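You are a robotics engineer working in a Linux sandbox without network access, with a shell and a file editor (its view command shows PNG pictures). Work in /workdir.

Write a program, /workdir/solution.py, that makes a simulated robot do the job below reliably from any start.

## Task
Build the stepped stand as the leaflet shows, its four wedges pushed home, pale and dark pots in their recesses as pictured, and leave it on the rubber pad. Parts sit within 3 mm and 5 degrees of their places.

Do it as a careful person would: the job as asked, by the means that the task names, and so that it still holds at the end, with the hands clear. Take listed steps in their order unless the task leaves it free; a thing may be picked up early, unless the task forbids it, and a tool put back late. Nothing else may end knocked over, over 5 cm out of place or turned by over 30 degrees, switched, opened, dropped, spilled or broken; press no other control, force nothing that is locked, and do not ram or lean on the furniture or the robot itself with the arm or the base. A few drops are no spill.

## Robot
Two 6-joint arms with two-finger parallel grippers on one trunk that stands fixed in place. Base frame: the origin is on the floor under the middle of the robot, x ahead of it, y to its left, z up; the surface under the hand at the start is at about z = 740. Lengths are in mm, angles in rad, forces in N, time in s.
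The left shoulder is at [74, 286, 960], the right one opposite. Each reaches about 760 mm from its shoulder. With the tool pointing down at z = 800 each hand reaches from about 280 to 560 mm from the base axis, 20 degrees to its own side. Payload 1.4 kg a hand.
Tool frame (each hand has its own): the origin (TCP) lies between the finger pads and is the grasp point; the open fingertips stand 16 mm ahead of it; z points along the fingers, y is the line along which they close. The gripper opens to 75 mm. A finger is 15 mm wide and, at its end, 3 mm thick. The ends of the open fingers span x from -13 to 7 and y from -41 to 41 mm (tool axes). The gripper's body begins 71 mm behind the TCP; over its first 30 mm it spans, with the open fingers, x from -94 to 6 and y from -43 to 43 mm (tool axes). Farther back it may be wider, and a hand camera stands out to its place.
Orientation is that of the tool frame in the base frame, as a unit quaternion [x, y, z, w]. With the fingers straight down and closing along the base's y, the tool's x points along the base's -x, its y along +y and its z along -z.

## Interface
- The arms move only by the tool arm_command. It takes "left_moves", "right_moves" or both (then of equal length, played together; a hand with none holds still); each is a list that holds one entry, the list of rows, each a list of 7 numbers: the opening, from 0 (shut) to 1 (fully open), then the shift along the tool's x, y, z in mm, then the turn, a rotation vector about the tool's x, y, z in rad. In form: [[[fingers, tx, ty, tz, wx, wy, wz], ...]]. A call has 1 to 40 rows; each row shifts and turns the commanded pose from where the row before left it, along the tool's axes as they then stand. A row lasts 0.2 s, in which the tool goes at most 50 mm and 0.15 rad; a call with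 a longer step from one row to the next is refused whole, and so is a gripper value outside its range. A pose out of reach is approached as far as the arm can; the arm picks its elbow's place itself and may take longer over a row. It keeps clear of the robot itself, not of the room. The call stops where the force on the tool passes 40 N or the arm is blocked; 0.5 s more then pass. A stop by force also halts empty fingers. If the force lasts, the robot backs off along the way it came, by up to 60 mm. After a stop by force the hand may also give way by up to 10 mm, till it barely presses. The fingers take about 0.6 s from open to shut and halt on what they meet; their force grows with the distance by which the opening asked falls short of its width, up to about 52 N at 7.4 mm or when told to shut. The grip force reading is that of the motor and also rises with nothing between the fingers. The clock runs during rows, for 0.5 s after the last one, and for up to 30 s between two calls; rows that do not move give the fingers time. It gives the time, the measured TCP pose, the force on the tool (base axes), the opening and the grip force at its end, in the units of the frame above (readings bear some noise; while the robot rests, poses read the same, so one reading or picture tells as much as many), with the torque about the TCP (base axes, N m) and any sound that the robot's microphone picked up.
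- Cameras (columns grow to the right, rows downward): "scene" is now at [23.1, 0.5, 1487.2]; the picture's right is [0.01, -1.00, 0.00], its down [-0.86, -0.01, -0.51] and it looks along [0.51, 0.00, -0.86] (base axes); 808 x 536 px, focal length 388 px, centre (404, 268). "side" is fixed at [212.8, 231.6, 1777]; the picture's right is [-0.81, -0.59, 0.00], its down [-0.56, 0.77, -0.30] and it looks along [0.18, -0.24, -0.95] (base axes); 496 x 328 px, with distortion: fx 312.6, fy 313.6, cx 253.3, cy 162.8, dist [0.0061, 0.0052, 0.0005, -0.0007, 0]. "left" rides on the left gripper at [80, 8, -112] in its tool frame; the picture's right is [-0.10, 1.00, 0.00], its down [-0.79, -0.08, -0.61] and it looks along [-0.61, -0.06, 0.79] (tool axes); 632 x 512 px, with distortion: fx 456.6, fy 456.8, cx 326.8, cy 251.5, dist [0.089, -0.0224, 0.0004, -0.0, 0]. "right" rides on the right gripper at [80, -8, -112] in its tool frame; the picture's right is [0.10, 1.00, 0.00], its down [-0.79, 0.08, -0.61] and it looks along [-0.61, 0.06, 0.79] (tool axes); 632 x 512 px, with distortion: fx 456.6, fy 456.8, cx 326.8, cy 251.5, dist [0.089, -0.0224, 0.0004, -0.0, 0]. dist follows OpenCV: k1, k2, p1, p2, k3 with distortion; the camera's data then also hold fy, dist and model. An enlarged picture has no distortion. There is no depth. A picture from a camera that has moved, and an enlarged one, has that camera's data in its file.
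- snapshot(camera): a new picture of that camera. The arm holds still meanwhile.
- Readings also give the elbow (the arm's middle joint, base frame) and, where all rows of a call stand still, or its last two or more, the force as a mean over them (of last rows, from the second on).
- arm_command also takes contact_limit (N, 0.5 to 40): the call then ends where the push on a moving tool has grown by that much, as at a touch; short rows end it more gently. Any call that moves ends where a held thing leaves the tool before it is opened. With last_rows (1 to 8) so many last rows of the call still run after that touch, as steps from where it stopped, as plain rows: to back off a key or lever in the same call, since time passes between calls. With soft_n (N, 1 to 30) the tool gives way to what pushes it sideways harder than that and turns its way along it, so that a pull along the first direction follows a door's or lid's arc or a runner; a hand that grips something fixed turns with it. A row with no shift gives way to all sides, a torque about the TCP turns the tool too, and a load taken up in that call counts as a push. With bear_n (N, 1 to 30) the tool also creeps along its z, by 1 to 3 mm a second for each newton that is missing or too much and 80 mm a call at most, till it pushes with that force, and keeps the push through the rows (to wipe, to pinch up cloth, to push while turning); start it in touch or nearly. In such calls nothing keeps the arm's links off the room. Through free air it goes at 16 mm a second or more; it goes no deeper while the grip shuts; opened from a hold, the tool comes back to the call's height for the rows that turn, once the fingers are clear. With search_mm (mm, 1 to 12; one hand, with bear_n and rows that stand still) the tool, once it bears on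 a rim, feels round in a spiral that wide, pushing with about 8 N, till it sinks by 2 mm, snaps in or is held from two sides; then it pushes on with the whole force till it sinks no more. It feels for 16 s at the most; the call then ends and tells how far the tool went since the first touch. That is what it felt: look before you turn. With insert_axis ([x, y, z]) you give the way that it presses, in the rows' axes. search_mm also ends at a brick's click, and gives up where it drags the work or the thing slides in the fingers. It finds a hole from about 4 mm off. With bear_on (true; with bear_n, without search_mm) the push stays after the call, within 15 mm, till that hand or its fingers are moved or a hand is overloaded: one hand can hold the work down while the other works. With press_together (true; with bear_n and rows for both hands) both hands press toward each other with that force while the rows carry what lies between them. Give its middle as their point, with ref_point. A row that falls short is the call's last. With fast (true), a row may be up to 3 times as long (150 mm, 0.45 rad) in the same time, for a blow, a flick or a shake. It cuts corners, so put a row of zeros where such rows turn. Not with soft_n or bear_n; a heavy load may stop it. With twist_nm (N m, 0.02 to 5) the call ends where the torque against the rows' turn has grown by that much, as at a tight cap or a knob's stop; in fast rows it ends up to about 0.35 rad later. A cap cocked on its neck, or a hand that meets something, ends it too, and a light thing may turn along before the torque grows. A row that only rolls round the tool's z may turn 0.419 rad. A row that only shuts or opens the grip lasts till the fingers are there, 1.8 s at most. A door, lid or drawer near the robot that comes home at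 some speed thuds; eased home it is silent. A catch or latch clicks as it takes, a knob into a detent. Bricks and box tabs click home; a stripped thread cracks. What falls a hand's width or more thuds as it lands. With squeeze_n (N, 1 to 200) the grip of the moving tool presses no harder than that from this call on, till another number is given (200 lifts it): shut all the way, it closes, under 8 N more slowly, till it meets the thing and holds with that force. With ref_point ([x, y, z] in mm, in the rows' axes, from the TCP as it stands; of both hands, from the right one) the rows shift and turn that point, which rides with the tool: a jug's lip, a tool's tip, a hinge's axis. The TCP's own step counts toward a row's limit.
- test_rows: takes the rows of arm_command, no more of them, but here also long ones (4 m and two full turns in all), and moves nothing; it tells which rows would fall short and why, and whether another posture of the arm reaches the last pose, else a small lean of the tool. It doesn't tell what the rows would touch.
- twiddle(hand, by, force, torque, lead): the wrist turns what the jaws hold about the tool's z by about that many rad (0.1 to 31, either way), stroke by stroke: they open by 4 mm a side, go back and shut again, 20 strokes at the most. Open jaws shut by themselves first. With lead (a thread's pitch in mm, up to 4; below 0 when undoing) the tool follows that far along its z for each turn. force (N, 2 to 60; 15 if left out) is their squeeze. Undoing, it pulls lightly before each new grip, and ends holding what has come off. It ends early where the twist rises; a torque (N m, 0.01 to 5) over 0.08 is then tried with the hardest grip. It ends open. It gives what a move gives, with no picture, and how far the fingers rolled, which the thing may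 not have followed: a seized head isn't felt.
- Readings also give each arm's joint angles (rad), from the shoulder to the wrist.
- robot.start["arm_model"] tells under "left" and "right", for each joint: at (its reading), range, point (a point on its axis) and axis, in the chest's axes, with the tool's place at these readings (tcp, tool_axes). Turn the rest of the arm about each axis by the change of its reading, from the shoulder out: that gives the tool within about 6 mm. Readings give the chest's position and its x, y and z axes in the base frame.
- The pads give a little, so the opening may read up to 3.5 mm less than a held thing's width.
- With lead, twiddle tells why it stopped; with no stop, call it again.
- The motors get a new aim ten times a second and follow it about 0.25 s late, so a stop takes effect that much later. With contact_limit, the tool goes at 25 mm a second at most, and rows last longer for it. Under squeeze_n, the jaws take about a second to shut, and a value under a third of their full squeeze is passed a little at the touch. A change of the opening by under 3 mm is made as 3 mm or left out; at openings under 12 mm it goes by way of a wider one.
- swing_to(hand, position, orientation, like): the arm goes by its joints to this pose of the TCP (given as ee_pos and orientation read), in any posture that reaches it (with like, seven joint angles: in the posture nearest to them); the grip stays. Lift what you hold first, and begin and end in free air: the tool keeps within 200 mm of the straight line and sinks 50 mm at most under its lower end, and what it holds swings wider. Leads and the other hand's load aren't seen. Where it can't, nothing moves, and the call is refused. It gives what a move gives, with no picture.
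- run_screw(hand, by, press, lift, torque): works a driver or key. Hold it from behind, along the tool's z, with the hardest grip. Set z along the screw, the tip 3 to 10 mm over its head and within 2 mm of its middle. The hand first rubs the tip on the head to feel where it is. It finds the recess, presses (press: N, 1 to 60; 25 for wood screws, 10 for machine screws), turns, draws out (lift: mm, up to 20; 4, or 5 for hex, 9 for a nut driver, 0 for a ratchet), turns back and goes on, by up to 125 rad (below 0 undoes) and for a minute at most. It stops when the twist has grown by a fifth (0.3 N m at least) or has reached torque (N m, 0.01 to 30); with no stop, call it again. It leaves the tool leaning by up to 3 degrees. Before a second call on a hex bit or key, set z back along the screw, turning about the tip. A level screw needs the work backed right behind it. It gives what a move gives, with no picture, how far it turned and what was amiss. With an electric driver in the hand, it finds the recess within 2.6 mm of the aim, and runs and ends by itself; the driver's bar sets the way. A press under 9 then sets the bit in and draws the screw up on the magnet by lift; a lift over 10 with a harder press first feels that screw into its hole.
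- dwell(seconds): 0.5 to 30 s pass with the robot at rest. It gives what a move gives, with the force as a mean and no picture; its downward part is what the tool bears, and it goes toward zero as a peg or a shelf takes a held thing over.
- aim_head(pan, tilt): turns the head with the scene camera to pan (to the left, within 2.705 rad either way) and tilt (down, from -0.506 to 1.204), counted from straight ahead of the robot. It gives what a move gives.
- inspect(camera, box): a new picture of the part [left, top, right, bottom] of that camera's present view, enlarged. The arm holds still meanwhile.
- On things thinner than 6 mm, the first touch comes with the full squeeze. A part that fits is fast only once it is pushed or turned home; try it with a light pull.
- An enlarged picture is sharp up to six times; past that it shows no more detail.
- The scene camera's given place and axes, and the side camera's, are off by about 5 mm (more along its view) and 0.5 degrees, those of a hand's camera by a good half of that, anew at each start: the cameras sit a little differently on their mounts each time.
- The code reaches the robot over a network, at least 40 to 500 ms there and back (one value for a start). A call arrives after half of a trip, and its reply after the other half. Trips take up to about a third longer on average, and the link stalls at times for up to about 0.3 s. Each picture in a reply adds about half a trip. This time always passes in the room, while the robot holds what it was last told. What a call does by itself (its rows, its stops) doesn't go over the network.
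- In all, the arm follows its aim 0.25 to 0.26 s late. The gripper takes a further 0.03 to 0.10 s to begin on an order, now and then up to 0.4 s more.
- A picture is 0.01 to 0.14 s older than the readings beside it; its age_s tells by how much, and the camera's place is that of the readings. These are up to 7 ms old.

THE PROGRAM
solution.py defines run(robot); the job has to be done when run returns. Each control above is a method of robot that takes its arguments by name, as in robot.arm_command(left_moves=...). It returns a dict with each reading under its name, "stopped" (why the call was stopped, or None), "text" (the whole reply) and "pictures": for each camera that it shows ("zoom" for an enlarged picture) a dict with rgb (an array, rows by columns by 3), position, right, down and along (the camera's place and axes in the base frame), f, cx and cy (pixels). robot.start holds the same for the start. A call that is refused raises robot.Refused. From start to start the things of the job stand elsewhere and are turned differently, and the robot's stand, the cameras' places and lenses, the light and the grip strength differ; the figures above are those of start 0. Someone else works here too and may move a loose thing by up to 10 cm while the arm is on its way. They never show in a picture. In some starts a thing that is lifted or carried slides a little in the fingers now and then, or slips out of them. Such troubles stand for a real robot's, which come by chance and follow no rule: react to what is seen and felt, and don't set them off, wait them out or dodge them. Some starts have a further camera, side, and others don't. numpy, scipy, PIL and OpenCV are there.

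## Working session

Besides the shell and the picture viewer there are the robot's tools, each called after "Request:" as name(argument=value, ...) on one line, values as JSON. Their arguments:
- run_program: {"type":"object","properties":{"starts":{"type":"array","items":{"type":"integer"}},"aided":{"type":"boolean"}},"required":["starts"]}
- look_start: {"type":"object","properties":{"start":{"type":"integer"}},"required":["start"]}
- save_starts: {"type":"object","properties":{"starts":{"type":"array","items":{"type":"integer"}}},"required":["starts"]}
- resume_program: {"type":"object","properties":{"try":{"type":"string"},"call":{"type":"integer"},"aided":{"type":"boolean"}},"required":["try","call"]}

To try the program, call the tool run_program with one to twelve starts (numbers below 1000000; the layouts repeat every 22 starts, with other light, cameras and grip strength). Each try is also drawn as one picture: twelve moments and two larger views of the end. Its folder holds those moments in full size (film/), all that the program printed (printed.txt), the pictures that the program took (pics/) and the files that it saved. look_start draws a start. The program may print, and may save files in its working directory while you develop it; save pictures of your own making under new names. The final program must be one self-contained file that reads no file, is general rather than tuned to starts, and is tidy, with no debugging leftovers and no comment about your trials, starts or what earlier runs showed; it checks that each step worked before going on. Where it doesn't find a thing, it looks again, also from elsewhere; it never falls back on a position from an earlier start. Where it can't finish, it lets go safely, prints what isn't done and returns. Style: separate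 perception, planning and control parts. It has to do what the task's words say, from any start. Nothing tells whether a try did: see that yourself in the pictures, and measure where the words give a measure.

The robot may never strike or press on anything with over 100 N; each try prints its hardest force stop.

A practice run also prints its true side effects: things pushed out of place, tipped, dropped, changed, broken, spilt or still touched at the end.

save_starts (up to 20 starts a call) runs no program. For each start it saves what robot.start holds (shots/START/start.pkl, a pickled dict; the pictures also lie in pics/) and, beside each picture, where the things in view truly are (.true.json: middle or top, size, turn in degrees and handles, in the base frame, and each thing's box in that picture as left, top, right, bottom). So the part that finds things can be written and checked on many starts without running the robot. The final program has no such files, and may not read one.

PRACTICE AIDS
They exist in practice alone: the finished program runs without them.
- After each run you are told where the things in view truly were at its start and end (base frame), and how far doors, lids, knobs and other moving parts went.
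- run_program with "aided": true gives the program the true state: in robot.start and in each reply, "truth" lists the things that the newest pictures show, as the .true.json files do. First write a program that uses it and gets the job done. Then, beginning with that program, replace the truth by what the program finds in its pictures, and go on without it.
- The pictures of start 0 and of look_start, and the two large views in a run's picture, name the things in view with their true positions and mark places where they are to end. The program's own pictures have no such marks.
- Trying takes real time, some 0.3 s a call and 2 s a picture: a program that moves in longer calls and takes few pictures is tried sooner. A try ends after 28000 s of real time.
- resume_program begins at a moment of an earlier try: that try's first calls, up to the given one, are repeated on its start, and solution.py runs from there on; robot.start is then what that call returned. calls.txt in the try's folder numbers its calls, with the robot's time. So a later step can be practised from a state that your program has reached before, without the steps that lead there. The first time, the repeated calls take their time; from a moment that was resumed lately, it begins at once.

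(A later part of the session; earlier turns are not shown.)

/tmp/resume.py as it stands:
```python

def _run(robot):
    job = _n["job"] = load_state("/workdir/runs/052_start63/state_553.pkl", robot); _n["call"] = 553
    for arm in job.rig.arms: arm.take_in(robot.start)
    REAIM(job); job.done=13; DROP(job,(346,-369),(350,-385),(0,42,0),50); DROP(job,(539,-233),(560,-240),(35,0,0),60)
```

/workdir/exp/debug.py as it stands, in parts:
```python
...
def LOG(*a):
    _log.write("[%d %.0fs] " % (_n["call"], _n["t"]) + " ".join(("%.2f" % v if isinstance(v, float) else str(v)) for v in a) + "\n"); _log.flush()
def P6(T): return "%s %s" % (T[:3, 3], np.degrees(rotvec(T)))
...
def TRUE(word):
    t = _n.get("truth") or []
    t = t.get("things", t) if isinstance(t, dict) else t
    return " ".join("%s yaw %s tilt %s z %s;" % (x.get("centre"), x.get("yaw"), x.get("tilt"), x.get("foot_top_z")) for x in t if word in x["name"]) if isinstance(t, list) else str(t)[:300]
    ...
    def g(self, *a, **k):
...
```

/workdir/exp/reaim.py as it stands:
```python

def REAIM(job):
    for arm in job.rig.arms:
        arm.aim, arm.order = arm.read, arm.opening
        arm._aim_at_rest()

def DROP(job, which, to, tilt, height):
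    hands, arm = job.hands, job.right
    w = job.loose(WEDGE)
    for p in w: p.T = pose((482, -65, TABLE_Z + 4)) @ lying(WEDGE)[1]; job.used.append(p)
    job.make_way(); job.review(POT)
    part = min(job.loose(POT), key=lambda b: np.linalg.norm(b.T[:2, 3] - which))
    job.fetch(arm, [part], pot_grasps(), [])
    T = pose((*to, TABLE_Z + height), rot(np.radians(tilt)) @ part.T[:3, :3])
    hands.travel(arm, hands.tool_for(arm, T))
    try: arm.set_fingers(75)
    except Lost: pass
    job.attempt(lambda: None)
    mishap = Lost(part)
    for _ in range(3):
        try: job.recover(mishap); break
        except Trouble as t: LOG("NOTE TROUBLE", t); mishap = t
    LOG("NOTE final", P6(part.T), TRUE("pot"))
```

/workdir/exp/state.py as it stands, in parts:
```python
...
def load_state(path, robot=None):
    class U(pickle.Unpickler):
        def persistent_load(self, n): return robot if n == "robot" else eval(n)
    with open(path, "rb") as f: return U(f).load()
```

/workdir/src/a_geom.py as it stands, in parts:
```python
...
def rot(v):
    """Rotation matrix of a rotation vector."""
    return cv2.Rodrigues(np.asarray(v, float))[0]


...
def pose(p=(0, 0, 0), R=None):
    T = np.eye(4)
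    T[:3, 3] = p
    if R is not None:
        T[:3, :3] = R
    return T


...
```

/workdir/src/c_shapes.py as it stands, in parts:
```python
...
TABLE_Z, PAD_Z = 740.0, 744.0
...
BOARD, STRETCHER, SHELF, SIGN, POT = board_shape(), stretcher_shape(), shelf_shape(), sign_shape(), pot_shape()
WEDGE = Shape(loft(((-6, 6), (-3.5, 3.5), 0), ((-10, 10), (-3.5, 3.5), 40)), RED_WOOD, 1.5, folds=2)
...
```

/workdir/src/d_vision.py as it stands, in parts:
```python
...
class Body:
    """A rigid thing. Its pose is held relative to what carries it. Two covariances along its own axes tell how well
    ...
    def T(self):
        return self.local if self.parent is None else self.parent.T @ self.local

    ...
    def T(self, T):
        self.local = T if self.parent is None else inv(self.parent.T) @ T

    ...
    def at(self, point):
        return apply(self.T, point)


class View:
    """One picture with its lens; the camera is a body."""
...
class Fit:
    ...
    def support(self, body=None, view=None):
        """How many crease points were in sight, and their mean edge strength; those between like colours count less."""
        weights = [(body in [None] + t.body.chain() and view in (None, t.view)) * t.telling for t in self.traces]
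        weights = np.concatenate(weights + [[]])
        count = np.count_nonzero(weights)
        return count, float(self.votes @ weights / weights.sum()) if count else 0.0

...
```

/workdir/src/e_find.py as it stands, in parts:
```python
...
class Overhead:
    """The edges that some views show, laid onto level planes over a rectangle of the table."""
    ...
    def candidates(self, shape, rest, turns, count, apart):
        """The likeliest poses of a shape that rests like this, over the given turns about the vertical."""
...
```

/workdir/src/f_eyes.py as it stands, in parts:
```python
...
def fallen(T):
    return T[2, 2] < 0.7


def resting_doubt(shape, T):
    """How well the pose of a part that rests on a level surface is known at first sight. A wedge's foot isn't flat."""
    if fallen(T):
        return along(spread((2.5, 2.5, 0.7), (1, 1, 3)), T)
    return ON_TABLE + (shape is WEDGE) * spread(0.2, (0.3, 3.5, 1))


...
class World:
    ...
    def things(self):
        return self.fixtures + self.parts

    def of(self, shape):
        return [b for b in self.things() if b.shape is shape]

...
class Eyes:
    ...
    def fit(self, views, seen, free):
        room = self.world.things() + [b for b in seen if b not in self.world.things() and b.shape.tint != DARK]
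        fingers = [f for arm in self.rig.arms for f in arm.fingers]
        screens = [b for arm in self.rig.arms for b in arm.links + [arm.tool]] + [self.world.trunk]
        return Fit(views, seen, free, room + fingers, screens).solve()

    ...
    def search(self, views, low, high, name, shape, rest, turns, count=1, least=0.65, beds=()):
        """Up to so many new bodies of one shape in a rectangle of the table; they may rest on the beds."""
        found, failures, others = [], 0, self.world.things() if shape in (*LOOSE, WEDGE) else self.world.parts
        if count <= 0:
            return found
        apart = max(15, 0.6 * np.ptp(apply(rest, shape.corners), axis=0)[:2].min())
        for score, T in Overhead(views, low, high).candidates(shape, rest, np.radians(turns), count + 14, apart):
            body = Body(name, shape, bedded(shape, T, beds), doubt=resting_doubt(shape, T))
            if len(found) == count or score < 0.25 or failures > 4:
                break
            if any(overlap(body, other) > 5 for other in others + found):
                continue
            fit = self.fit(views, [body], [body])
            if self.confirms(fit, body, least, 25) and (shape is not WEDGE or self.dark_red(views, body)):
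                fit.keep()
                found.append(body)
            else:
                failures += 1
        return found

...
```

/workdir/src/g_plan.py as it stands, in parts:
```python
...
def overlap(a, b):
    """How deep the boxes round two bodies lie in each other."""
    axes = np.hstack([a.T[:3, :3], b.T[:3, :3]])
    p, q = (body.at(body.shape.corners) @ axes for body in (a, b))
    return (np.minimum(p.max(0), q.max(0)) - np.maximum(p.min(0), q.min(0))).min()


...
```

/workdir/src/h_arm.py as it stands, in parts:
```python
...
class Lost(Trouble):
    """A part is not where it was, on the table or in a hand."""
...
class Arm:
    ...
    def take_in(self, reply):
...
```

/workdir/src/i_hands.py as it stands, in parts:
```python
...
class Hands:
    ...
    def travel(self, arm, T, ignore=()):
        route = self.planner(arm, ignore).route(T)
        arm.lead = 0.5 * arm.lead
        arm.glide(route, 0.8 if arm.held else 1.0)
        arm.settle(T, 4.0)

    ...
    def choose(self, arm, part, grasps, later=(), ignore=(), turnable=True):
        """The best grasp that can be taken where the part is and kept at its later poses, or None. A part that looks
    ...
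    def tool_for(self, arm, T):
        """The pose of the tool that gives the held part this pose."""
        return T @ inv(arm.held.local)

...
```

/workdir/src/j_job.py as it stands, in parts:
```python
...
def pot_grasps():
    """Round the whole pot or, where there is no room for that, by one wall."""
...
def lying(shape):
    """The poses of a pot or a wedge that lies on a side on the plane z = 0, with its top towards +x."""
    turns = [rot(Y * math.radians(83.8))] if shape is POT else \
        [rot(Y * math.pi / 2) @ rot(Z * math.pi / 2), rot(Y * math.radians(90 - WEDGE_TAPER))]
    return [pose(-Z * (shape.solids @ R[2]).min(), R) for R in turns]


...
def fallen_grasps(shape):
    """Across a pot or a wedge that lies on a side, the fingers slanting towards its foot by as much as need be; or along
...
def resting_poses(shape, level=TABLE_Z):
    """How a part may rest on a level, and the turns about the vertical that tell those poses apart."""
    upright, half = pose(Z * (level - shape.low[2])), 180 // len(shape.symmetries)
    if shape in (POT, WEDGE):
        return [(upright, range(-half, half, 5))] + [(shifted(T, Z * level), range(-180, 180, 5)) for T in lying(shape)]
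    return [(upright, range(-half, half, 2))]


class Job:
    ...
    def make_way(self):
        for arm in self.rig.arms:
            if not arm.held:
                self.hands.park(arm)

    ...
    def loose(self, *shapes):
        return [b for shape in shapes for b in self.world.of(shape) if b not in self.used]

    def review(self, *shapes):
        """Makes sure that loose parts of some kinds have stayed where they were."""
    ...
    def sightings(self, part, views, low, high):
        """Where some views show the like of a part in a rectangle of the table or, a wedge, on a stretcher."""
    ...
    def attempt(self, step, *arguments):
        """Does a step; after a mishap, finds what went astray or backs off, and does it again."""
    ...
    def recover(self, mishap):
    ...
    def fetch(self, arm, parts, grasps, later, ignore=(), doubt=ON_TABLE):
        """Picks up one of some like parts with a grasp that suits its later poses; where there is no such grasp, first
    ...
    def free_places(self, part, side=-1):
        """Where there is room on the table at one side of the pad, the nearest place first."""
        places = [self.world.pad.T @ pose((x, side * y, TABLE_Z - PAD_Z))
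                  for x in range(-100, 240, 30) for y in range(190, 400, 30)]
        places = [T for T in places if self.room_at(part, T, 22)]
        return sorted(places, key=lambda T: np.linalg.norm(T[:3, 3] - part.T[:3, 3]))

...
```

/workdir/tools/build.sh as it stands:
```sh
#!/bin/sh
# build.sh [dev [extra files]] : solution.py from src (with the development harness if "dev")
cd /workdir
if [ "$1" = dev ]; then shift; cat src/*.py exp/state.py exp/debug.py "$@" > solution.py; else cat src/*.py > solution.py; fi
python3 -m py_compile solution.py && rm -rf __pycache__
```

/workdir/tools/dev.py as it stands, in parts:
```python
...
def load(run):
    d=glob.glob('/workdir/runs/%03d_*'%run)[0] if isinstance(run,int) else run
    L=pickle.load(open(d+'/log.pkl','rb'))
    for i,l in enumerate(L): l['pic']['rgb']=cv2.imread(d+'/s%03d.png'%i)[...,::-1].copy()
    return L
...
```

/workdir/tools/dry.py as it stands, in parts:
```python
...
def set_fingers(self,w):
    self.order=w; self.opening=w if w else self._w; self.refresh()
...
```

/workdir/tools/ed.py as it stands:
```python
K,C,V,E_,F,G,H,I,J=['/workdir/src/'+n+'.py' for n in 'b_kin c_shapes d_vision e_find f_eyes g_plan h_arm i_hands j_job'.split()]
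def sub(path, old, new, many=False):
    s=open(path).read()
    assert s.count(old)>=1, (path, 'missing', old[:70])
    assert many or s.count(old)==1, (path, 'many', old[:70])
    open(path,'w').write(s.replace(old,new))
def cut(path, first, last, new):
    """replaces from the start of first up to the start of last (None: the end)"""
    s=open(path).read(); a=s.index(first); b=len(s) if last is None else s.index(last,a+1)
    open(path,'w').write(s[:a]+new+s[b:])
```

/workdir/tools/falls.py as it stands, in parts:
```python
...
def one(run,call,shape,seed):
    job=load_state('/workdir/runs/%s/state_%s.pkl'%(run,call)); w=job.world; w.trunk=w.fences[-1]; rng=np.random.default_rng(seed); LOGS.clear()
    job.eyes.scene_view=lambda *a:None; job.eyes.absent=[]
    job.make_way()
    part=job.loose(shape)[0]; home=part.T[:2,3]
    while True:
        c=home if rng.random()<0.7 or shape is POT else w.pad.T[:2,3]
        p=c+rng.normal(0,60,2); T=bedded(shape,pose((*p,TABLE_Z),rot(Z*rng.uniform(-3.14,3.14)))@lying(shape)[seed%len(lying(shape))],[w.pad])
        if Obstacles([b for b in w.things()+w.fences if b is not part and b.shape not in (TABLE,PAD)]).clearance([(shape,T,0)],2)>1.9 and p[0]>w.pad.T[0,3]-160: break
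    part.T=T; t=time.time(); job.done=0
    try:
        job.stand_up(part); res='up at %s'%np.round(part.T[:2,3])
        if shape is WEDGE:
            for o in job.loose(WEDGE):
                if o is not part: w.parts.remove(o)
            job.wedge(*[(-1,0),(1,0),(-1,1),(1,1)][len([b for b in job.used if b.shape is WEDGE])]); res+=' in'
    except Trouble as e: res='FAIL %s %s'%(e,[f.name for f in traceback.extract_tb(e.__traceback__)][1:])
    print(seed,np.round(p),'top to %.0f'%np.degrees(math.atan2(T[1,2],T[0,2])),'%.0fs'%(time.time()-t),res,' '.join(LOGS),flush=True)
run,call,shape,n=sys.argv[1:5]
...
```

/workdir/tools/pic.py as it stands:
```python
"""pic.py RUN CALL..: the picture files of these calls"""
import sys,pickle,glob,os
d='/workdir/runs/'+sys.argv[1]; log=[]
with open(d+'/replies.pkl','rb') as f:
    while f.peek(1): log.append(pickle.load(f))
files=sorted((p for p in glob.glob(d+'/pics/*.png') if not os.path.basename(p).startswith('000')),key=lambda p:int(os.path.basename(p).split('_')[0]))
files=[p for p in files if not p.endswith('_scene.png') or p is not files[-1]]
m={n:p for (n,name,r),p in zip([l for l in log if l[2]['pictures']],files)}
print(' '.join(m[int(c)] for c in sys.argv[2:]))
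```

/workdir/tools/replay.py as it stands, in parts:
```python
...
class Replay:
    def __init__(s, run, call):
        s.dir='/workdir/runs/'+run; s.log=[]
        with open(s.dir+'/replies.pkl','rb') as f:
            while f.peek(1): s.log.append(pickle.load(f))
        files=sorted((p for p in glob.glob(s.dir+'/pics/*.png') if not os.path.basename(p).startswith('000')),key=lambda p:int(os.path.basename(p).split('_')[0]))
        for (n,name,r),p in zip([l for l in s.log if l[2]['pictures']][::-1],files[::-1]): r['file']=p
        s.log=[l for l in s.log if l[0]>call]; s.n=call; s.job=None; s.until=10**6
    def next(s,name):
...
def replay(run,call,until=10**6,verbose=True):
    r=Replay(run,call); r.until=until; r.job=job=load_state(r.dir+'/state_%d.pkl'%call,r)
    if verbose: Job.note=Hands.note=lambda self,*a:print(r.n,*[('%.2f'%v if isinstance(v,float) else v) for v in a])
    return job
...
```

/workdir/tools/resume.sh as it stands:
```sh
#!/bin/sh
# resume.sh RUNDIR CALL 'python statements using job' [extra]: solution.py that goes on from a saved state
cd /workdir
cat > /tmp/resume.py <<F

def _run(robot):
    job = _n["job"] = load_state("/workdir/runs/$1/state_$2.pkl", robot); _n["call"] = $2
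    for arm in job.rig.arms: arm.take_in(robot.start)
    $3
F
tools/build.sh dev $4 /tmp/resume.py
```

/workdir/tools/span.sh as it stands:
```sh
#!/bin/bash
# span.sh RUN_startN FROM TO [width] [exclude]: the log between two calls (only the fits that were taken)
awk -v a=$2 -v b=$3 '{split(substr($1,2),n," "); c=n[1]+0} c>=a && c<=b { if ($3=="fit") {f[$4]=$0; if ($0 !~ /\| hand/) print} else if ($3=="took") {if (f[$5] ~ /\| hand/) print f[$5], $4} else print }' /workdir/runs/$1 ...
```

```bash
cd /workdir && grep -v "END\|  fit\|^\[[0-9]* [0-9]*s\] >" runs/055_start63/log.txt | cut -c1-200 | tail -42
```

```text
[562 877s]   r 3 at [ 341.1 -372.4  790.2] miss [-0.4  0.5  0.4] F [ 0.3 -0.5  0.7] o 63.60
[563 879s]   r 1 at [ 341.2 -372.4  790. ] miss [-0.5  0.5  0.6] F [ 0.2 -0.6  0.5] o 45.70
[564 881s]   r 6 at [ 340.5 -371.7  813.3] miss [ 0.7 -0.7  1.6] F [-0.3  0.3 -0.8] o 45.70
[565 881s]   took calm 11
[565 881s]   route [[380.0, -388.0, 840.0], [380.0, -388.0, 830.0]] 0.0s
[566 885s]   r 16 at [ 380.2 -388.2  830.4] miss [-0.1  0.  -0. ] F [-0.4  0.2 -0.4] o 45.70
[567 886s]   r 1 at [ 380.1 -388.3  830.4] miss [-0.   0.2 -0. ] F [ 0.2 -1.3  0. ] o 74.60
[567 886s] STATE <lambda> step 13
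[568 888s]   r 2 at [ 379.7 -388.2  829.9] miss [ 0.4 -0.1  0.5] F [0.4 0.6 0.4] o 74.60
[569 889s]   r 1 at [ 379.7 -388.2  829.9] miss [ 0.4 -0.1  0.5] F [-0.5  0.6 -0.4] o 63.70
[570 890s]   r 5 at [ 377.6 -387.8  847.7] miss [ 2.1 -0.5  2.2] F [-0.3  0.6 -1. ] o 63.70
[571 891s]   l 2 at [ 304.7  402.4 1003.7] miss [0. 0. 0.] F [ 0.4 -0.4 -0.2] o 18.70
[572 892s]   l 3 at [ 304.7  402.3 1003.7] miss [-0.   0.1  0.1] F [-0.3  0.2 -0.4] o 18.70
[573 894s]   r 2 at [ 377.8 -387.6  847.8] miss [ 0.9 -0.3  1.1] F [ 0.9 -0.8  0. ] o 63.70
[574 895s]   r 3 at [ 376.4 -386.8  846.7] miss [ 1.4 -0.8  1.1] F [0.4 0.4 0.5] o 63.70
[574 895s]   route [[290.0, -399.0, 1015.0]] 0.3s
[575 898s]   r 12 at [ 288.8 -398.2 1014.2] miss [ 1.2 -1.   0.8] F [0.9 0.2 0. ] o 63.70
[576 898s] NOTE watch [354.3 -67.6 744. ] [-0.1  0.   0.4] [ -0.3 -86.    0. ] [-0. -0.  0.] 0.85 [-0.2 86.7  0. ] [0.4 0.  0.5] 0.84
[577 898s]   took calm 15
[579 898s] NOTE found [ 337.3 -379.5  740. ] [0.  0.  1.9]
[579 898s] NOTE final [ 337.3 -379.5  740. ] [0.  0.  1.9] [339.0, -381.0, 768.0] yaw 2.0 tilt 0 z [740.0, 795.0]; [450.0, -338.0, 768.0] yaw 30.0 tilt 0 z [740.0, 795.0]; [655.0, -386.0, 768.0] yaw -
[580 898s]   chose (array([ 0.,  0., 34.]), 'lean 25', 'merit -0.0') 0.0s
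[580 898s]   route [[461.0, -283.0, 872.0], [534.0, -232.0, 836.0]] 1.1s
[581 906s]   r 19 at [ 533.1 -233.7  837.8] miss [ 0.8  2.1 -2.2] F [-1.5 -0.6  0.2] o 63.70
[582 906s]   took calm 25
[582 906s] Traceback (most recent call last):
  File "solution.py", line 2729, in run
    try: _run(robot)
  File "solution.py", line 2777, in _run
    REAIM(job); job.done=13; DROP(job,(346,-369),(350,-385),(0,42,0),50); DROP(job,(539,-233),(560,-240),(35,0,0),60)
  File "solution.py", line 2762, in DROP
    job.fetch(arm, [part], pot_grasps(), [])
  File "solution.py", line 2034, in fetch
    hands.take(arm, part, grasp, doubt)
  File "solution.py", line 1528, in take
    self.approach(arm, part, grasp, doubt)
  File "solution.py", line 1506, in approach
    self.sight(arm, part, hidden=part.parent is not None)
  File "solution.py", line 1496, in sight
    raise Lost(part)
<run_path>.Lost: the pot went astray
[583 906s] cpu 7
```

```bash
cd /workdir && cat >> exp/reaim.py <<'EOF'

def LAY(job, which, to, turns):
    hands, arm = job.hands, job.right
    for p in job.loose(WEDGE): p.T = pose((482, -65, TABLE_Z + 4)) @ lying(WEDGE)[1]; job.used.append(p)
    job.make_way()
    part = min(job.loose(POT), key=lambda b: np.linalg.norm(b.T[:2, 3] - which))
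    def go():
        job.review(POT)
        for turn in turns:
            spot = pose((*to, TABLE_Z + 40), rot(Z * math.radians(turn))) @ pose((0, 0, 20), rot(Y * math.radians(68)))
            if hands.choose(arm, part, pot_grasps(), [spot]): break
        else: raise ValueError
        job.fetch(arm, [part], pot_grasps(), [spot])
        hands.travel(arm, hands.tool_for(arm, spot))
    job.attempt(go)
    try: arm.set_fingers(75)
    except Lost: pass
    mishap = Lost(part)
    for _ in range(3):
        try: job.recover(mishap); break
        except Trouble as t: LOG("NOTE TROUBLE", t); mishap = t
    LOG("NOTE final", P6(part.T), TRUE("pot"))
EOF
tools/resume.sh 052_start63 553 'REAIM(job); job.done=13; LAY(job,(346,-369),(350,-385),range(0,360,20)); LAY(job,(652,-386),(600,-400),range(200,-160,-20))' exp/reaim.py
```

```text
(no output)
```

Request:
resume_program(try="052_start63", call=585, aided=true)

```text
start 63: the program ran to its end; ended at 1467 s after 527 calls; force stops 0; side effects: none; picture: runs/056_start63/film.png
truly, at the start (base frame, mm): rubber pad top [365.0, -50.0, 744.0], turned -90.0 degrees; stepped side board middle [350.0, -229.0, 847.0], turned 0.0 degrees; stepped side board middle [350.0, -281.0, 847.0], turned 0.0 degrees; tenoned stretcher middle [514.0, 218.0, 746.0], turned -92.0 degrees; tenoned stretcher middle [568.0, 205.0, 746.0], turned -91.0 degrees; wedge middle [520.0, -309.0, 765.0], turned 0.0 degrees; wedge middle [520.0, -343.0, 765.0], turned 0.0 degrees; wedge middle [520.0, -377.0, 765.0], turned 0.0 degrees; wedge middle [520.0, -411.0, 765.0], turned 0.0 degrees; step shelf middle [265.0, 220.0, 745.0], turned -85.0 degrees; pale little pot middle [347.0, -370.0, 768.0], turned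 27.0 degrees; dark little pot middle [450.0, -338.0, 768.0], turned 30.0 degrees; step shelf middle [356.0, 216.0, 745.0], turned -86.0 degrees; dark little pot middle [655.0, -386.0, 768.0], turned -136.0 degrees; pale little pot middle [540.0, -233.0, 768.0], turned 169.0 degrees; step shelf middle [445.0, 222.0, 745.0], turned -90.0 degrees
truly, at the end (base frame, mm): rubber pad top [365.0, -50.0, 744.0], turned -90.0 degrees; stepped side board middle [355.0, -154.0, 847.0], turned 1.0 degrees; stepped side board middle [353.0, 17.0, 847.0], turned 1.0 degrees; tenoned stretcher middle [414.0, -68.0, 772.0], turned -89.0 degrees; tenoned stretcher middle [290.0, -69.0, 772.0], turned -89.0 degrees; wedge middle [291.0, -169.0, 777.0], turned 91.0 degrees; wedge middle [289.0, 31.0, 779.0], turned -89.0 degrees; wedge middle [415.0, -168.0, 780.0], turned -89.0 degrees; wedge middle [501.0, -66.0, 751.0], turned 0.0 degrees; step shelf middle [265.0, 220.0, 745.0], turned -85.0 degrees; pale little pot middle [278.0, -401.0, 761.0], turned 114.0 degrees; dark little pot middle [450.0, -338.0, 768.0], turned 30.0 degrees; step shelf middle [356.0, 216.0, 745.0], turned -86.0 degrees; dark little pot middle [655.0, -386.0, 768.0], turned -136.0 degrees; pale little pot middle [540.0, -233.0, 768.0], turned 169.0 degrees; step shelf middle [445.0, 222.0, 745.0], turned -90.0 degrees
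1079 step 13 <run_path>.Lost: the pot went astray
```

```bash
cd /workdir && grep "NOTE\|> seek\|> find" runs/056_start63/log.txt | grep -v "watch" | cut -c1-140 | head -30; python3 - <<'EOF'
import pickle
t=pickle.load(open('/workdir/runs/056_start63/truths.pkl','rb'))
for n,tt,cam,tr,_ in t[:14]:
    th=tr.get('things',tr) if isinstance(tr,dict) else tr
    print(n,cam,[(x['centre'],x.get('yaw'),x.get('tilt')) for x in th or [] if 'pot' in x['name'] and x['centre'][0]<400])
EOF
```

```text
[579 905s] > find pot
[580 905s] > seek   
[593 916s] > seek   
[646 981s] NOTE TROUBLE the pot went astray
[651 986s] > find pot
[652 986s] > seek   
[665 997s] > seek   
[718 1064s] NOTE TROUBLE the pot went astray
[723 1068s] > find pot
[724 1068s] > seek   
[737 1079s] > seek   
[790 1144s] NOTE TROUBLE the pot went astray
[790 1144s] NOTE final [ 350.6 -383.8  740. ] [0.  0.  0.6] [278.0, -401.0, 761.0] yaw 114.0 tilt 84 z [735.0, 788.0]; [450.0, -338.0, 768.0
[791 1144s] NOTE TROUBLE the pot went astray [ 350.6 -383.8  740. ] [0.  0.  0.6] [278.0, -401.0, 761.0] yaw 114.0 tilt 84 z [735.0, 788.0];
[796 1149s] > find pot
[797 1149s] > seek   
[810 1160s] > seek   
[863 1225s] NOTE TROUBLE the pot went astray [ 350.6 -383.8  740. ] [0.  0.  0.6] [278.0, -401.0, 761.0] yaw 114.0 tilt 84 z [735.0, 788.0];
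[868 1230s] > find pot
[869 1230s] > seek   
[882 1241s] > seek   
[935 1307s] NOTE TROUBLE the pot went astray [ 350.6 -383.8  740. ] [0.  0.  0.6] [278.0, -401.0, 761.0] yaw 114.0 tilt 84 z [735.0, 788.0];
[940 1311s] > find pot
[941 1311s] > seek   
[954 1322s] > seek   
[1007 1386s] NOTE TROUBLE the pot went astray [ 350.6 -383.8  740. ] [0.  0.  0.6] [278.0, -401.0, 761.0] yaw 114.0 tilt 84 z [735.0, 788.0]
[1012 1391s] > find pot
[1013 1391s] > seek   
[1026 1402s] > seek   
[1079 1467s] NOTE TROUBLE the pot went astray [ 350.6 -383.8  740. ] [0.  0.  0.6] [278.0, -401.0, 761.0] yaw 114.0 tilt 84 z [735.0, 788.0]
556 scene [([347.0, -370.0, 768.0], 27.0, 0)]
558 right [([347.0, -370.0, 768.0], 27.0, 0)]
560 right [([347.0, -370.0, 768.0], 27.0, 0)]
568 right [([347.0, -369.0, 793.0], 27.0, 1)]
579 scene [([278.0, -401.0, 761.0], 114.0, 84)]
580 scene [([278.0, -401.0, 761.0], 114.0, 84)]
581 scene [([278.0, -401.0, 761.0], 114.0, 84)]
582 scene [([278.0, -401.0, 761.0], 114.0, 84)]
584 scene [([278.0, -401.0, 761.0], 114.0, 84)]
585 scene [([278.0, -401.0, 761.0], 114.0, 84)]
586 right [([278.0, -401.0, 761.0], 114.0, 84)]
587 right [([278.0, -401.0, 761.0], 114.0, 84)]
589 scene [([278.0, -401.0, 761.0], 114.0, 84)]
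590 scene [([278.0, -401.0, 761.0], 114.0, 84)]
```

```bash
cd /workdir && tools/span.sh 056_start63 580 583 130 | head -24; python3 tools/pic.py 056_start63 581 582 586 587; python3 - <<'EOF'
import cv2,subprocess
fs=subprocess.check_output('python3 /workdir/tools/pic.py 056_start63 581 587',shell=True).decode().split()
a,b=[cv2.imread(f) for f in fs]
import numpy as np
cv2.imwrite('/tmp/v.jpg',np.hstack([a[:512],b]))
EOF
```

```text
[580] fit 15 202/0.04 | pot 202/0.04 d[0.2 0.4 -0 ] [-0 0 1]
[580] fit 16 203/0.06 | pot 203/0.06 d[6.1 1.5 0 ] [0 0 -1.4]
[580] > seek 
[580] > outlooks 
[582] > sightings pot 
[582] fit 17 151/0.25 33/0.32 | pot 184/0.26 d[1.8 -1.5 0 ] [0 -0 -5]
[582] route [[240.0, -349.0, 1010.0]] 0.0s
[583] r 6 at [240.4 -348.7 1010.5] miss [-0.4 -0.3 -0.5] F [0.9 0 0.5] o 63.70
/workdir/runs/056_start63/pics/666_zoom.png /workdir/runs/056_start63/pics/667_zoom.png /workdir/runs/056_start63/pics/672_right.png /workdir/runs/056_start63/pics/673_right.png
```

View /tmp/v.jpg

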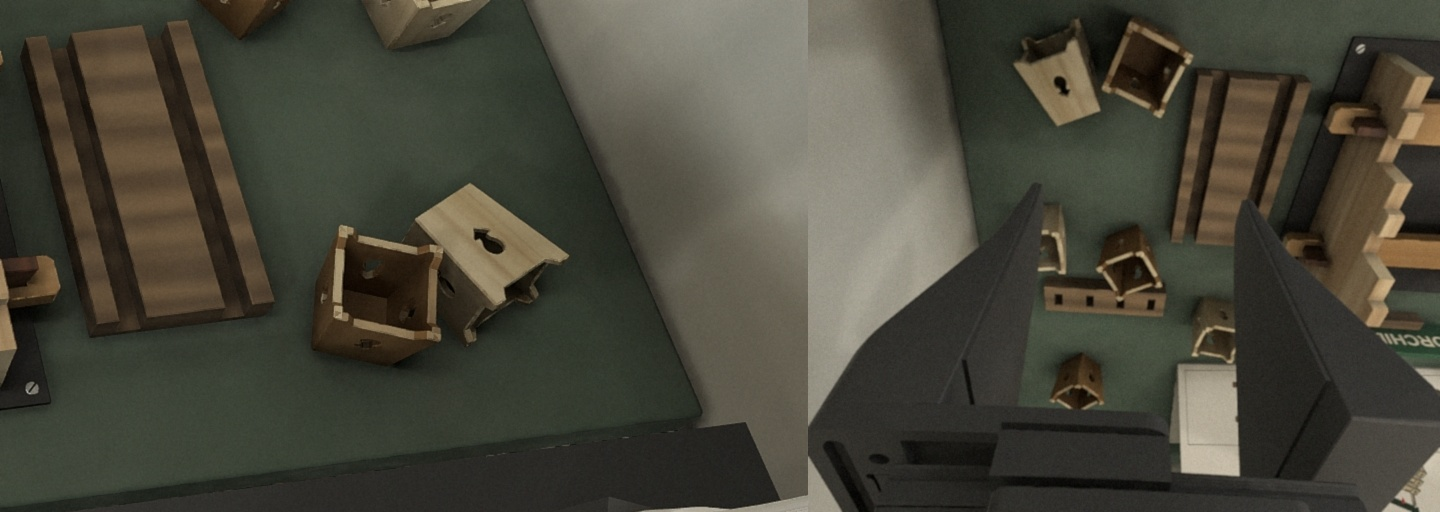

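```bash
cd /workdir/tools && cat > t56.py <<'EOF'
from replay import *
job=replay('056_start63',int(sys.argv[1]) if len(sys.argv)>1 else 553); r=job.rig.robot
part=min(job.loose(POT), key=lambda b: np.linalg.norm(b.T[:2,3]-(346,-369))); job.world.parts.remove(part)
for n,kind,rep in r.log:
    if not rep['pictures']:
        for arm in job.rig.arms: arm.take_in(rep)
    elif n in (581,):
        p=next(iter(rep['pictures'].values())); p['rgb']=cv2.imread(rep['file'])[...,::-1].copy()
        v=View(p,job.eyes.head)
        low,high=np.array([190,-500]),np.array([500,-220])
        rest,turns=resting_poses(POT)[1]
        for score,T in Overhead([v],low,high).candidates(POT,rest,np.radians(turns),8,30):
            b=Body('p',POT,T,doubt=resting_doubt(POT,T)); m=b.at(POT.middle)
            ov=max(overlap(b,o) for o in job.world.things()); f=job.eyes.fit([v],[b],[b])
            print('%.2f'%score,m,'top to %.0f'%np.degrees(math.atan2(T[1,2],T[0,2])),'ov %.1f'%ov,f.support(b))
        print(list(job.sightings(part,[v],low,high)))
EOF
ls ../runs/056_start63/state_*; python3 t56.py 555 2>&1 | tail; grep -n "def overlap" -A12 ../src/*.py | cut -d- -f3- | cut -c1-150
```

```text
../runs/056_start63/state_1079.pkl
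../runs/056_start63/state_555.pkl
../runs/056_start63/state_790.pkl
0.69 [ 277.7 -400.6  760.9] top to -155 ov 5.9 (np.int64(85), 0.8956187379107651)
0.59 [ 261.8 -343.6  760.9] top to 160 ov 44.9 (np.int64(59), 0.19300967908297506)
0.50 [ 262.4 -343.8  760.9] top to 70 ov 44.7 (np.int64(71), 0.24143618494968566)
0.48 [ 263.9 -346.3  760.9] top to -115 ov 42.6 (np.int64(53), 0.2806041347862175)
0.48 [ 399.1 -255.7  760.9] top to -95 ov 20.0 (np.int64(67), 0.31527660930550255)
0.47 [ 285.3 -396.9  760.9] top to 25 ov 5.9 (np.int64(97), 0.3385604052989666)
0.43 [ 356.5 -250.7  760.9] top to 90 ov 20.0 (np.int64(83), 0.30353090788347264)
0.43 [ 297.8 -248.9  760.9] top to -175 ov 20.0 (np.int64(85), 0.36307554510663553)
[]
../src/g_plan.py:26:def overlap(a, b):
    """How deep the boxes round two bodies lie in each other."""
    axes = np.hstack([a.T[:3, :3], b.T[:3, :3]])
    p, q = (body.at(body.shape.corners) @ axes for body in (a, b))
    return (np.minimum(p.max(0), q.max(0)) - np.maximum(p.min(0), q.min(0))).min()


class Obstacles:
    """Some bodies, as they stand now, to keep clear of."""

    def __init__(self, bodies):
        self.solids = [(b.shape, inv(b.T)) for b in bodies]
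        corners = np.array([b.at(b.shape.corners) for b in bodies]).reshape(-1, 8, 3)
```

```bash
cd /workdir && cat > /tmp/e4.py <<'EOF'
exec(open('/workdir/tools/ed.py').read())
sub(F, "if any(overlap(body, other) > 5 for other in others + found):", "if any(overlap(body, other) > (13 if shape is POT else 5) for other in others + found):")
EOF
python3 /tmp/e4.py; tools/resume.sh 052_start63 553 'REAIM(job); job.done=13; LAY(job,(346,-369),(350,-385),range(0,360,20)); LAY(job,(652,-386),(600,-400),range(200,-160,-20))' exp/reaim.py
```

```text
(no output)
```

Request:
resume_program(try="052_start63", call=585, aided=true)

```text
start 63: the program ran to its end; ended at 1005 s after 81 calls; force stops 0; side effects: none; picture: runs/057_start63/film.png
truly, at the start (base frame, mm): rubber pad top [365.0, -50.0, 744.0], turned -90.0 degrees; stepped side board middle [350.0, -229.0, 847.0], turned 0.0 degrees; stepped side board middle [350.0, -281.0, 847.0], turned 0.0 degrees; tenoned stretcher middle [514.0, 218.0, 746.0], turned -92.0 degrees; tenoned stretcher middle [568.0, 205.0, 746.0], turned -91.0 degrees; wedge middle [520.0, -309.0, 765.0], turned 0.0 degrees; wedge middle [520.0, -343.0, 765.0], turned 0.0 degrees; wedge middle [520.0, -377.0, 765.0], turned 0.0 degrees; wedge middle [520.0, -411.0, 765.0], turned 0.0 degrees; step shelf middle [265.0, 220.0, 745.0], turned -85.0 degrees; pale little pot middle [347.0, -370.0, 768.0], turned 27.0 degrees; dark little pot middle [450.0, -338.0, 768.0], turned 30.0 degrees; step shelf middle [356.0, 216.0, 745.0], turned -86.0 degrees; dark little pot middle [655.0, -386.0, 768.0], turned -136.0 degrees; pale little pot middle [540.0, -233.0, 768.0], turned 169.0 degrees; step shelf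 middle [445.0, 222.0, 745.0], turned -90.0 degrees
truly, at the end (base frame, mm): rubber pad top [365.0, -50.0, 744.0], turned -90.0 degrees; stepped side board middle [355.0, -154.0, 847.0], turned 1.0 degrees; stepped side board middle [353.0, 17.0, 847.0], turned 1.0 degrees; tenoned stretcher middle [414.0, -68.0, 772.0], turned -89.0 degrees; tenoned stretcher middle [290.0, -69.0, 772.0], turned -89.0 degrees; wedge middle [291.0, -169.0, 777.0], turned 91.0 degrees; wedge middle [289.0, 31.0, 779.0], turned -89.0 degrees; wedge middle [415.0, -168.0, 780.0], turned -89.0 degrees; wedge middle [501.0, -66.0, 751.0], turned 0.0 degrees; step shelf middle [265.0, 220.0, 745.0], turned -85.0 degrees; pale little pot middle [279.0, -404.0, 761.0], turned 114.0 degrees; dark little pot middle [450.0, -338.0, 768.0], turned 30.0 degrees; step shelf middle [356.0, 216.0, 745.0], turned -86.0 degrees; dark little pot middle [570.0, -454.0, 761.0], turned -42.0 degrees; pale little pot middle [540.0, -233.0, 768.0], turned 169.0 degrees; step shelf middle [445.0, 222.0, 745.0], turned -90.0 degrees
633 step 13 <run_path>.Trouble: the pot can't be stood up
```

```bash
cd /workdir && sed -i 's/spot = pose((\*to, TABLE_Z + 40)/spot = pose((*to, TABLE_Z + 4)/' exp/reaim.py && tools/resume.sh 052_start63 553 'REAIM(job); job.done=13; LAY(job,(652,-386),(640,-360),range(200,-160,-20)); LAY(job,(346,-369),(345,-395),range(0,360,20))' exp/reaim.py
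```

```text
(no output)
```

Request:
resume_program(try="052_start63", call=585, aided=true)

```text
start 63: the program ran to its end; ended at 1149 s after 74 calls; force stops 0; side effects: none; picture: runs/058_start63/film.png
truly, at the start (base frame, mm): rubber pad top [365.0, -50.0, 744.0], turned -90.0 degrees; stepped side board middle [350.0, -229.0, 847.0], turned 0.0 degrees; stepped side board middle [350.0, -281.0, 847.0], turned 0.0 degrees; tenoned stretcher middle [514.0, 218.0, 746.0], turned -92.0 degrees; tenoned stretcher middle [568.0, 205.0, 746.0], turned -91.0 degrees; wedge middle [520.0, -309.0, 765.0], turned 0.0 degrees; wedge middle [520.0, -343.0, 765.0], turned 0.0 degrees; wedge middle [520.0, -377.0, 765.0], turned 0.0 degrees; wedge middle [520.0, -411.0, 765.0], turned 0.0 degrees; step shelf middle [265.0, 220.0, 745.0], turned -85.0 degrees; pale little pot middle [347.0, -370.0, 768.0], turned 27.0 degrees; dark little pot middle [450.0, -338.0, 768.0], turned 30.0 degrees; step shelf middle [356.0, 216.0, 745.0], turned -86.0 degrees; dark little pot middle [655.0, -386.0, 768.0], turned -136.0 degrees; pale little pot middle [540.0, -233.0, 768.0], turned 169.0 degrees; step shelf middle [445.0, 222.0, 745.0], turned -90.0 degrees
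truly, at the end (base frame, mm): rubber pad top [365.0, -50.0, 744.0], turned -90.0 degrees; stepped side board middle [355.0, -154.0, 847.0], turned 1.0 degrees; stepped side board middle [353.0, 17.0, 847.0], turned 1.0 degrees; tenoned stretcher middle [414.0, -68.0, 772.0], turned -89.0 degrees; tenoned stretcher middle [290.0, -69.0, 772.0], turned -89.0 degrees; wedge middle [291.0, -169.0, 777.0], turned 91.0 degrees; wedge middle [289.0, 31.0, 779.0], turned -89.0 degrees; wedge middle [415.0, -168.0, 780.0], turned -89.0 degrees; wedge middle [501.0, -66.0, 751.0], turned 0.0 degrees; step shelf middle [265.0, 220.0, 745.0], turned -85.0 degrees; pale little pot middle [359.0, -394.0, 761.0], turned 93.0 degrees; dark little pot middle [448.0, -336.0, 768.0], turned 22.0 degrees; step shelf middle [356.0, 216.0, 745.0], turned -86.0 degrees; dark little pot middle [635.0, -344.0, 761.0], turned 14.0 degrees; pale little pot middle [540.0, -233.0, 768.0], turned 169.0 degrees; step shelf middle [445.0, 222.0, 745.0], turned -90.0 degrees
```

```bash
cd /workdir && grep "NOTE\|> take\|> stand_up" runs/058_start63/log.txt | grep -v "watch" | cut -c1-130 | head -30
```

```text
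[556 868s] > take right pot  
[582 915s] NOTE found [ 641.7 -371.3  757.2] [-75.8  57.6  81.9]
[582 915s] > stand_up pot
[582 915s] > stand_up pot
[582 915s] > stand_up pot
[582 915s] > stand_up pot
[582 915s] > stand_up pot
[582 915s] > stand_up pot
[582 915s] NOTE TROUBLE the pot can't be stood up
[587 951s] NOTE found None
[587 951s] > stand_up pot
[587 951s] > stand_up pot
[587 951s] > stand_up pot
[587 951s] > stand_up pot
[587 951s] > stand_up pot
[587 951s] > stand_up pot
[587 951s] NOTE TROUBLE the pot can't be stood up
[592 985s] NOTE found None
[592 985s] > stand_up pot
[592 985s] > stand_up pot
[592 985s] > stand_up pot
[592 985s] > stand_up pot
[592 985s] > stand_up pot
[592 985s] > stand_up pot
[592 985s] NOTE TROUBLE the pot can't be stood up
[592 985s] NOTE final [ 641.7 -371.3  757.2] [-75.8  57.6  81.9] [347.0, -370.0, 768.0] yaw 27.0 tilt 0 z [740.0, 795.0]; [450.0, 
[593 985s] > take right pot  
[616 1048s] NOTE found [ 329.9 -394.5  758.1] [-2.3 84.2  1.4]
[616 1048s] > stand_up pot
[616 1048s] > stand_up pot
```

```bash
cd /workdir/tools && ls ../runs/058_start63/state_* && cat > t58.py <<'EOF'
from dry import *
job=load_state(sorted(glob.glob('/workdir/runs/058_start63/state_*'))[-1]); w=job.world; w.trunk=w.fences[-1]
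for part in [p for p in w.of(POT) if fallen(p.T)]:
    arm=job.right; grasps=fallen_grasps(POT)
    means=[g for g in grasps if job.hands.choose(arm,part,[g])]
    print(part.at(POT.middle),'top to %.0f'%np.degrees(math.atan2(part.T[1,2],part.T[0,2])),len(means),len(grasps))
    print(' slants',sorted({(round(math.degrees(math.asin(np.clip(-g.T[2,2],-1,1))))) for g in means}))
    pl=job.free_places(part,-1); print(' places',[tuple(np.round(p[:2,3]).astype(int).tolist()) for p in pl])
EOF
python3 t58.py; sed -n 33,158p ../src/g_plan.py
```

```text
../runs/058_start63/state_555.pkl
../runs/058_start63/state_592.pkl
../runs/058_start63/state_626.pkl
[ 634.82 -344.82  759.73] top to 105 3 210
 slants [33, 35, 38]
 places [(593, -360), (593, -390), (593, -330), (593, -420), (263, -419)]
[ 357.28 -393.36  760.82] top to 2 36 210
 slants [-42, -36, -34, -30, -29, -26, -24, -23, -21, -18, -17, -15, -12, -11, -10, -6, -5, 0, 1, 6, 12, 18]
 places [(353, -389), (323, -419), (353, -419), (353, -359), (293, -419), (263, -419)]
class Obstacles:
    """Some bodies, as they stand now, to keep clear of."""

    def __init__(self, bodies):
        self.solids = [(b.shape, inv(b.T)) for b in bodies]
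        corners = np.array([b.at(b.shape.corners) for b in bodies]).reshape(-1, 8, 3)
        self.low, self.high = corners.min(1), corners.max(1)

    def clearance(self, solids, enough):
        """The least distance from some solids (shape, pose, extra berth), or enough if it is more."""
        for shape, T, berth in solids:
            corners, reach = apply(T, shape.corners), enough + berth
            near = ((self.low < corners.max(0) + reach) & (self.high > corners.min(0) - reach)).all(1)
            for i in np.flatnonzero(near):
                other, back = self.solids[i]
                enough = separation(other, shape.hull, back @ T, enough + berth) - berth
                if enough <= 0:
                    return enough
        return enough


class Planner:
    """Judges poses of one arm, with what it holds, against all else in the room."""

    ROOM, EASY = 12.0, 39.0

    def __init__(self, arm, world, others, ignore=(), opening=None):
        self.arm, self.slack = arm, 0.04
        self.opening = max(arm.opening, arm.order) if opening is None else opening
        self.load = [(b.shape, inv(arm.tool.T) @ b.T) for b in world.parts if arm.tool in b.chain() and b not in ignore]
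        bodies = world.things() + world.fences + [b for other in others for b in other.bodies()]
        self.obstacles = Obstacles([b for b in bodies if b not in ignore and arm.tool not in b.chain()])

    def clearance(self, T, enough):
        """How far the arm keeps from everything with the tool at this pose; below 0 if it can't be there."""
        if self.arm.slack(T) < self.slack:
            return -99.0
        solids = self.arm.solids(T, self.opening) + [(shape, T @ local, 0) for shape, local in self.load]
        return self.obstacles.clearance(solids, enough)

    def ease(self, poses):
        """From 0, if the tool can't take one of the poses, to EASY, if all leave ample room and joint travel."""
        slack, room = min([0.25, *map(self.arm.slack, poses)]), 5.0
        for T in poses:
            room = self.clearance(T, room) if slack >= 0.06 and room > 0.5 else 0.0
        return 60 * slack + 150 * min(slack - 0.06, 0.06) + 3 * room if room > 0.5 else 0.0

    def _passable(self, A, B, margin):
        d, w = gap(A, B)
        n = 2 + int(np.linalg.norm(d) / 12 + np.linalg.norm(w) / 0.07)
        for s in sorted(np.arange(1, n) / n, key=lambda s: abs(s - 0.5)):
            T = between(A, B, s)
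            if self.clearance(T, margin(T)) < margin(T) - 0.01:
                return False
        return True

    def _waypoints(self, A, B, count):
        rng = np.random.default_rng(count)
        points = [shifted(T, Z * up) for T in (A, B) for up in (25, 50, 90, 140, 200)]
        qa, qb = self.arm.posture(A), self.arm.posture(B)
        for _ in range(count):
            s = np.clip(rng.uniform(-0.25, 1.25), 0, 1)
            R = rot(Y * -rng.uniform(0, 0.5) * (rng.random() < 0.3)) @ self.arm.kin.forward(qa + s * (qb - qa))[:3, :3]
            p = between(A, B, s)[:3, 3] + rng.normal(0, 0.3 * count ** 0.5 * 15, 3) * (1, 1, 0) + Z * rng.uniform(0, 240)
            points.append(pose(p, R))
        return points

    def clear_above(self, T, room=ROOM):
        """The nearest pose straight above that has the room, or as much of it as is to be had."""
        here = self.clearance(T, room)
        best, top = T, here
        for up in range(10, 130, 10):
            have = self.clearance(shifted(T, Z * up), room) if top < room - 0.04 * up else -99.0
            if have < min(here, 4) - 1.5:
                break
            if have - 0.04 * up > top + 1:
                best, top = shifted(T, Z * up), have - 0.04 * up
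        return best

    def _over_the_parts(self, T):
        """The same pose or one above it at which hand and load would pass over any part that was left on the table."""
        lowest = apply(T, np.vstack([16 * Z, *(apply(local, shape.corners) for shape, local in self.load)]))[:, 2].min()
        higher = shifted(T, Z * (TABLE_Z + 68 - lowest))
        return higher if lowest < TABLE_Z + 60 and self.clearance(higher, self.ROOM) >= self.clearance(T, self.ROOM) else T

    def route(self, B):
        """Waypoints of a short free way from where the tool is to a pose."""
        A = self.arm.tool.T
        if self.arm.slack(B) < 0:
            raise Trouble("a place is out of reach")
        self.slack = max(-0.5, min(self.slack, self.arm.slack(A) - 0.01, self.arm.slack(B) - 0.01))
        start, end = self.clear_above(A), self.clear_above(B)
        if np.linalg.norm((B - A)[:2, 3]) > 60:
            start, end = self._over_the_parts(start), self._over_the_parts(end)
        return [start] * (start is not A) + self._search(start, end, self.ROOM) + [B] * (end is not B)

    def _search(self, A, B, room):
        ends = [(T[:3, 3], max(-4, self.clearance(T, room)) - 1.5) for T in (A, B)]

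        def margin(T):
            return min(room, *(have + 0.12 * np.linalg.norm(T[:3, 3] - p) for p, have in ends))

        if self._passable(A, B, margin):
            return [B]
        for count in (60, 250):
            nodes = [A, B] + [T for T in self._waypoints(A, B, count) if self.clearance(T, margin(T)) >= margin(T) - 0.01]
            places, turns = np.array([T[:3, 3] for T in nodes]), np.array([T[:3, :3].ravel() for T in nodes])
            cost = 25 + cdist(places, places) + 50 * cdist(turns, turns)
            free = set()
            for _ in range(6 * count):
                distance, before = dijkstra(cost, indices=1, return_predecessors=True)
                if not np.isfinite(distance[0]):
                    break
                path = [0]
                while path[-1] != 1:
                    path.append(before[path[-1]])
                for i, j in zip(path, path[1:]):
                    if (i, j) not in free and not self._passable(nodes[i], nodes[j], margin):
                        cost[i, j] = cost[j, i] = np.inf
                        break
                    free.add((i, j))
                else:
                    return [nodes[i] for i in path[1:]]
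        if room > 6:
            return self._search(A, B, room / 2)
        raise Trouble("no free way for the %s arm" % self.arm.side)
```

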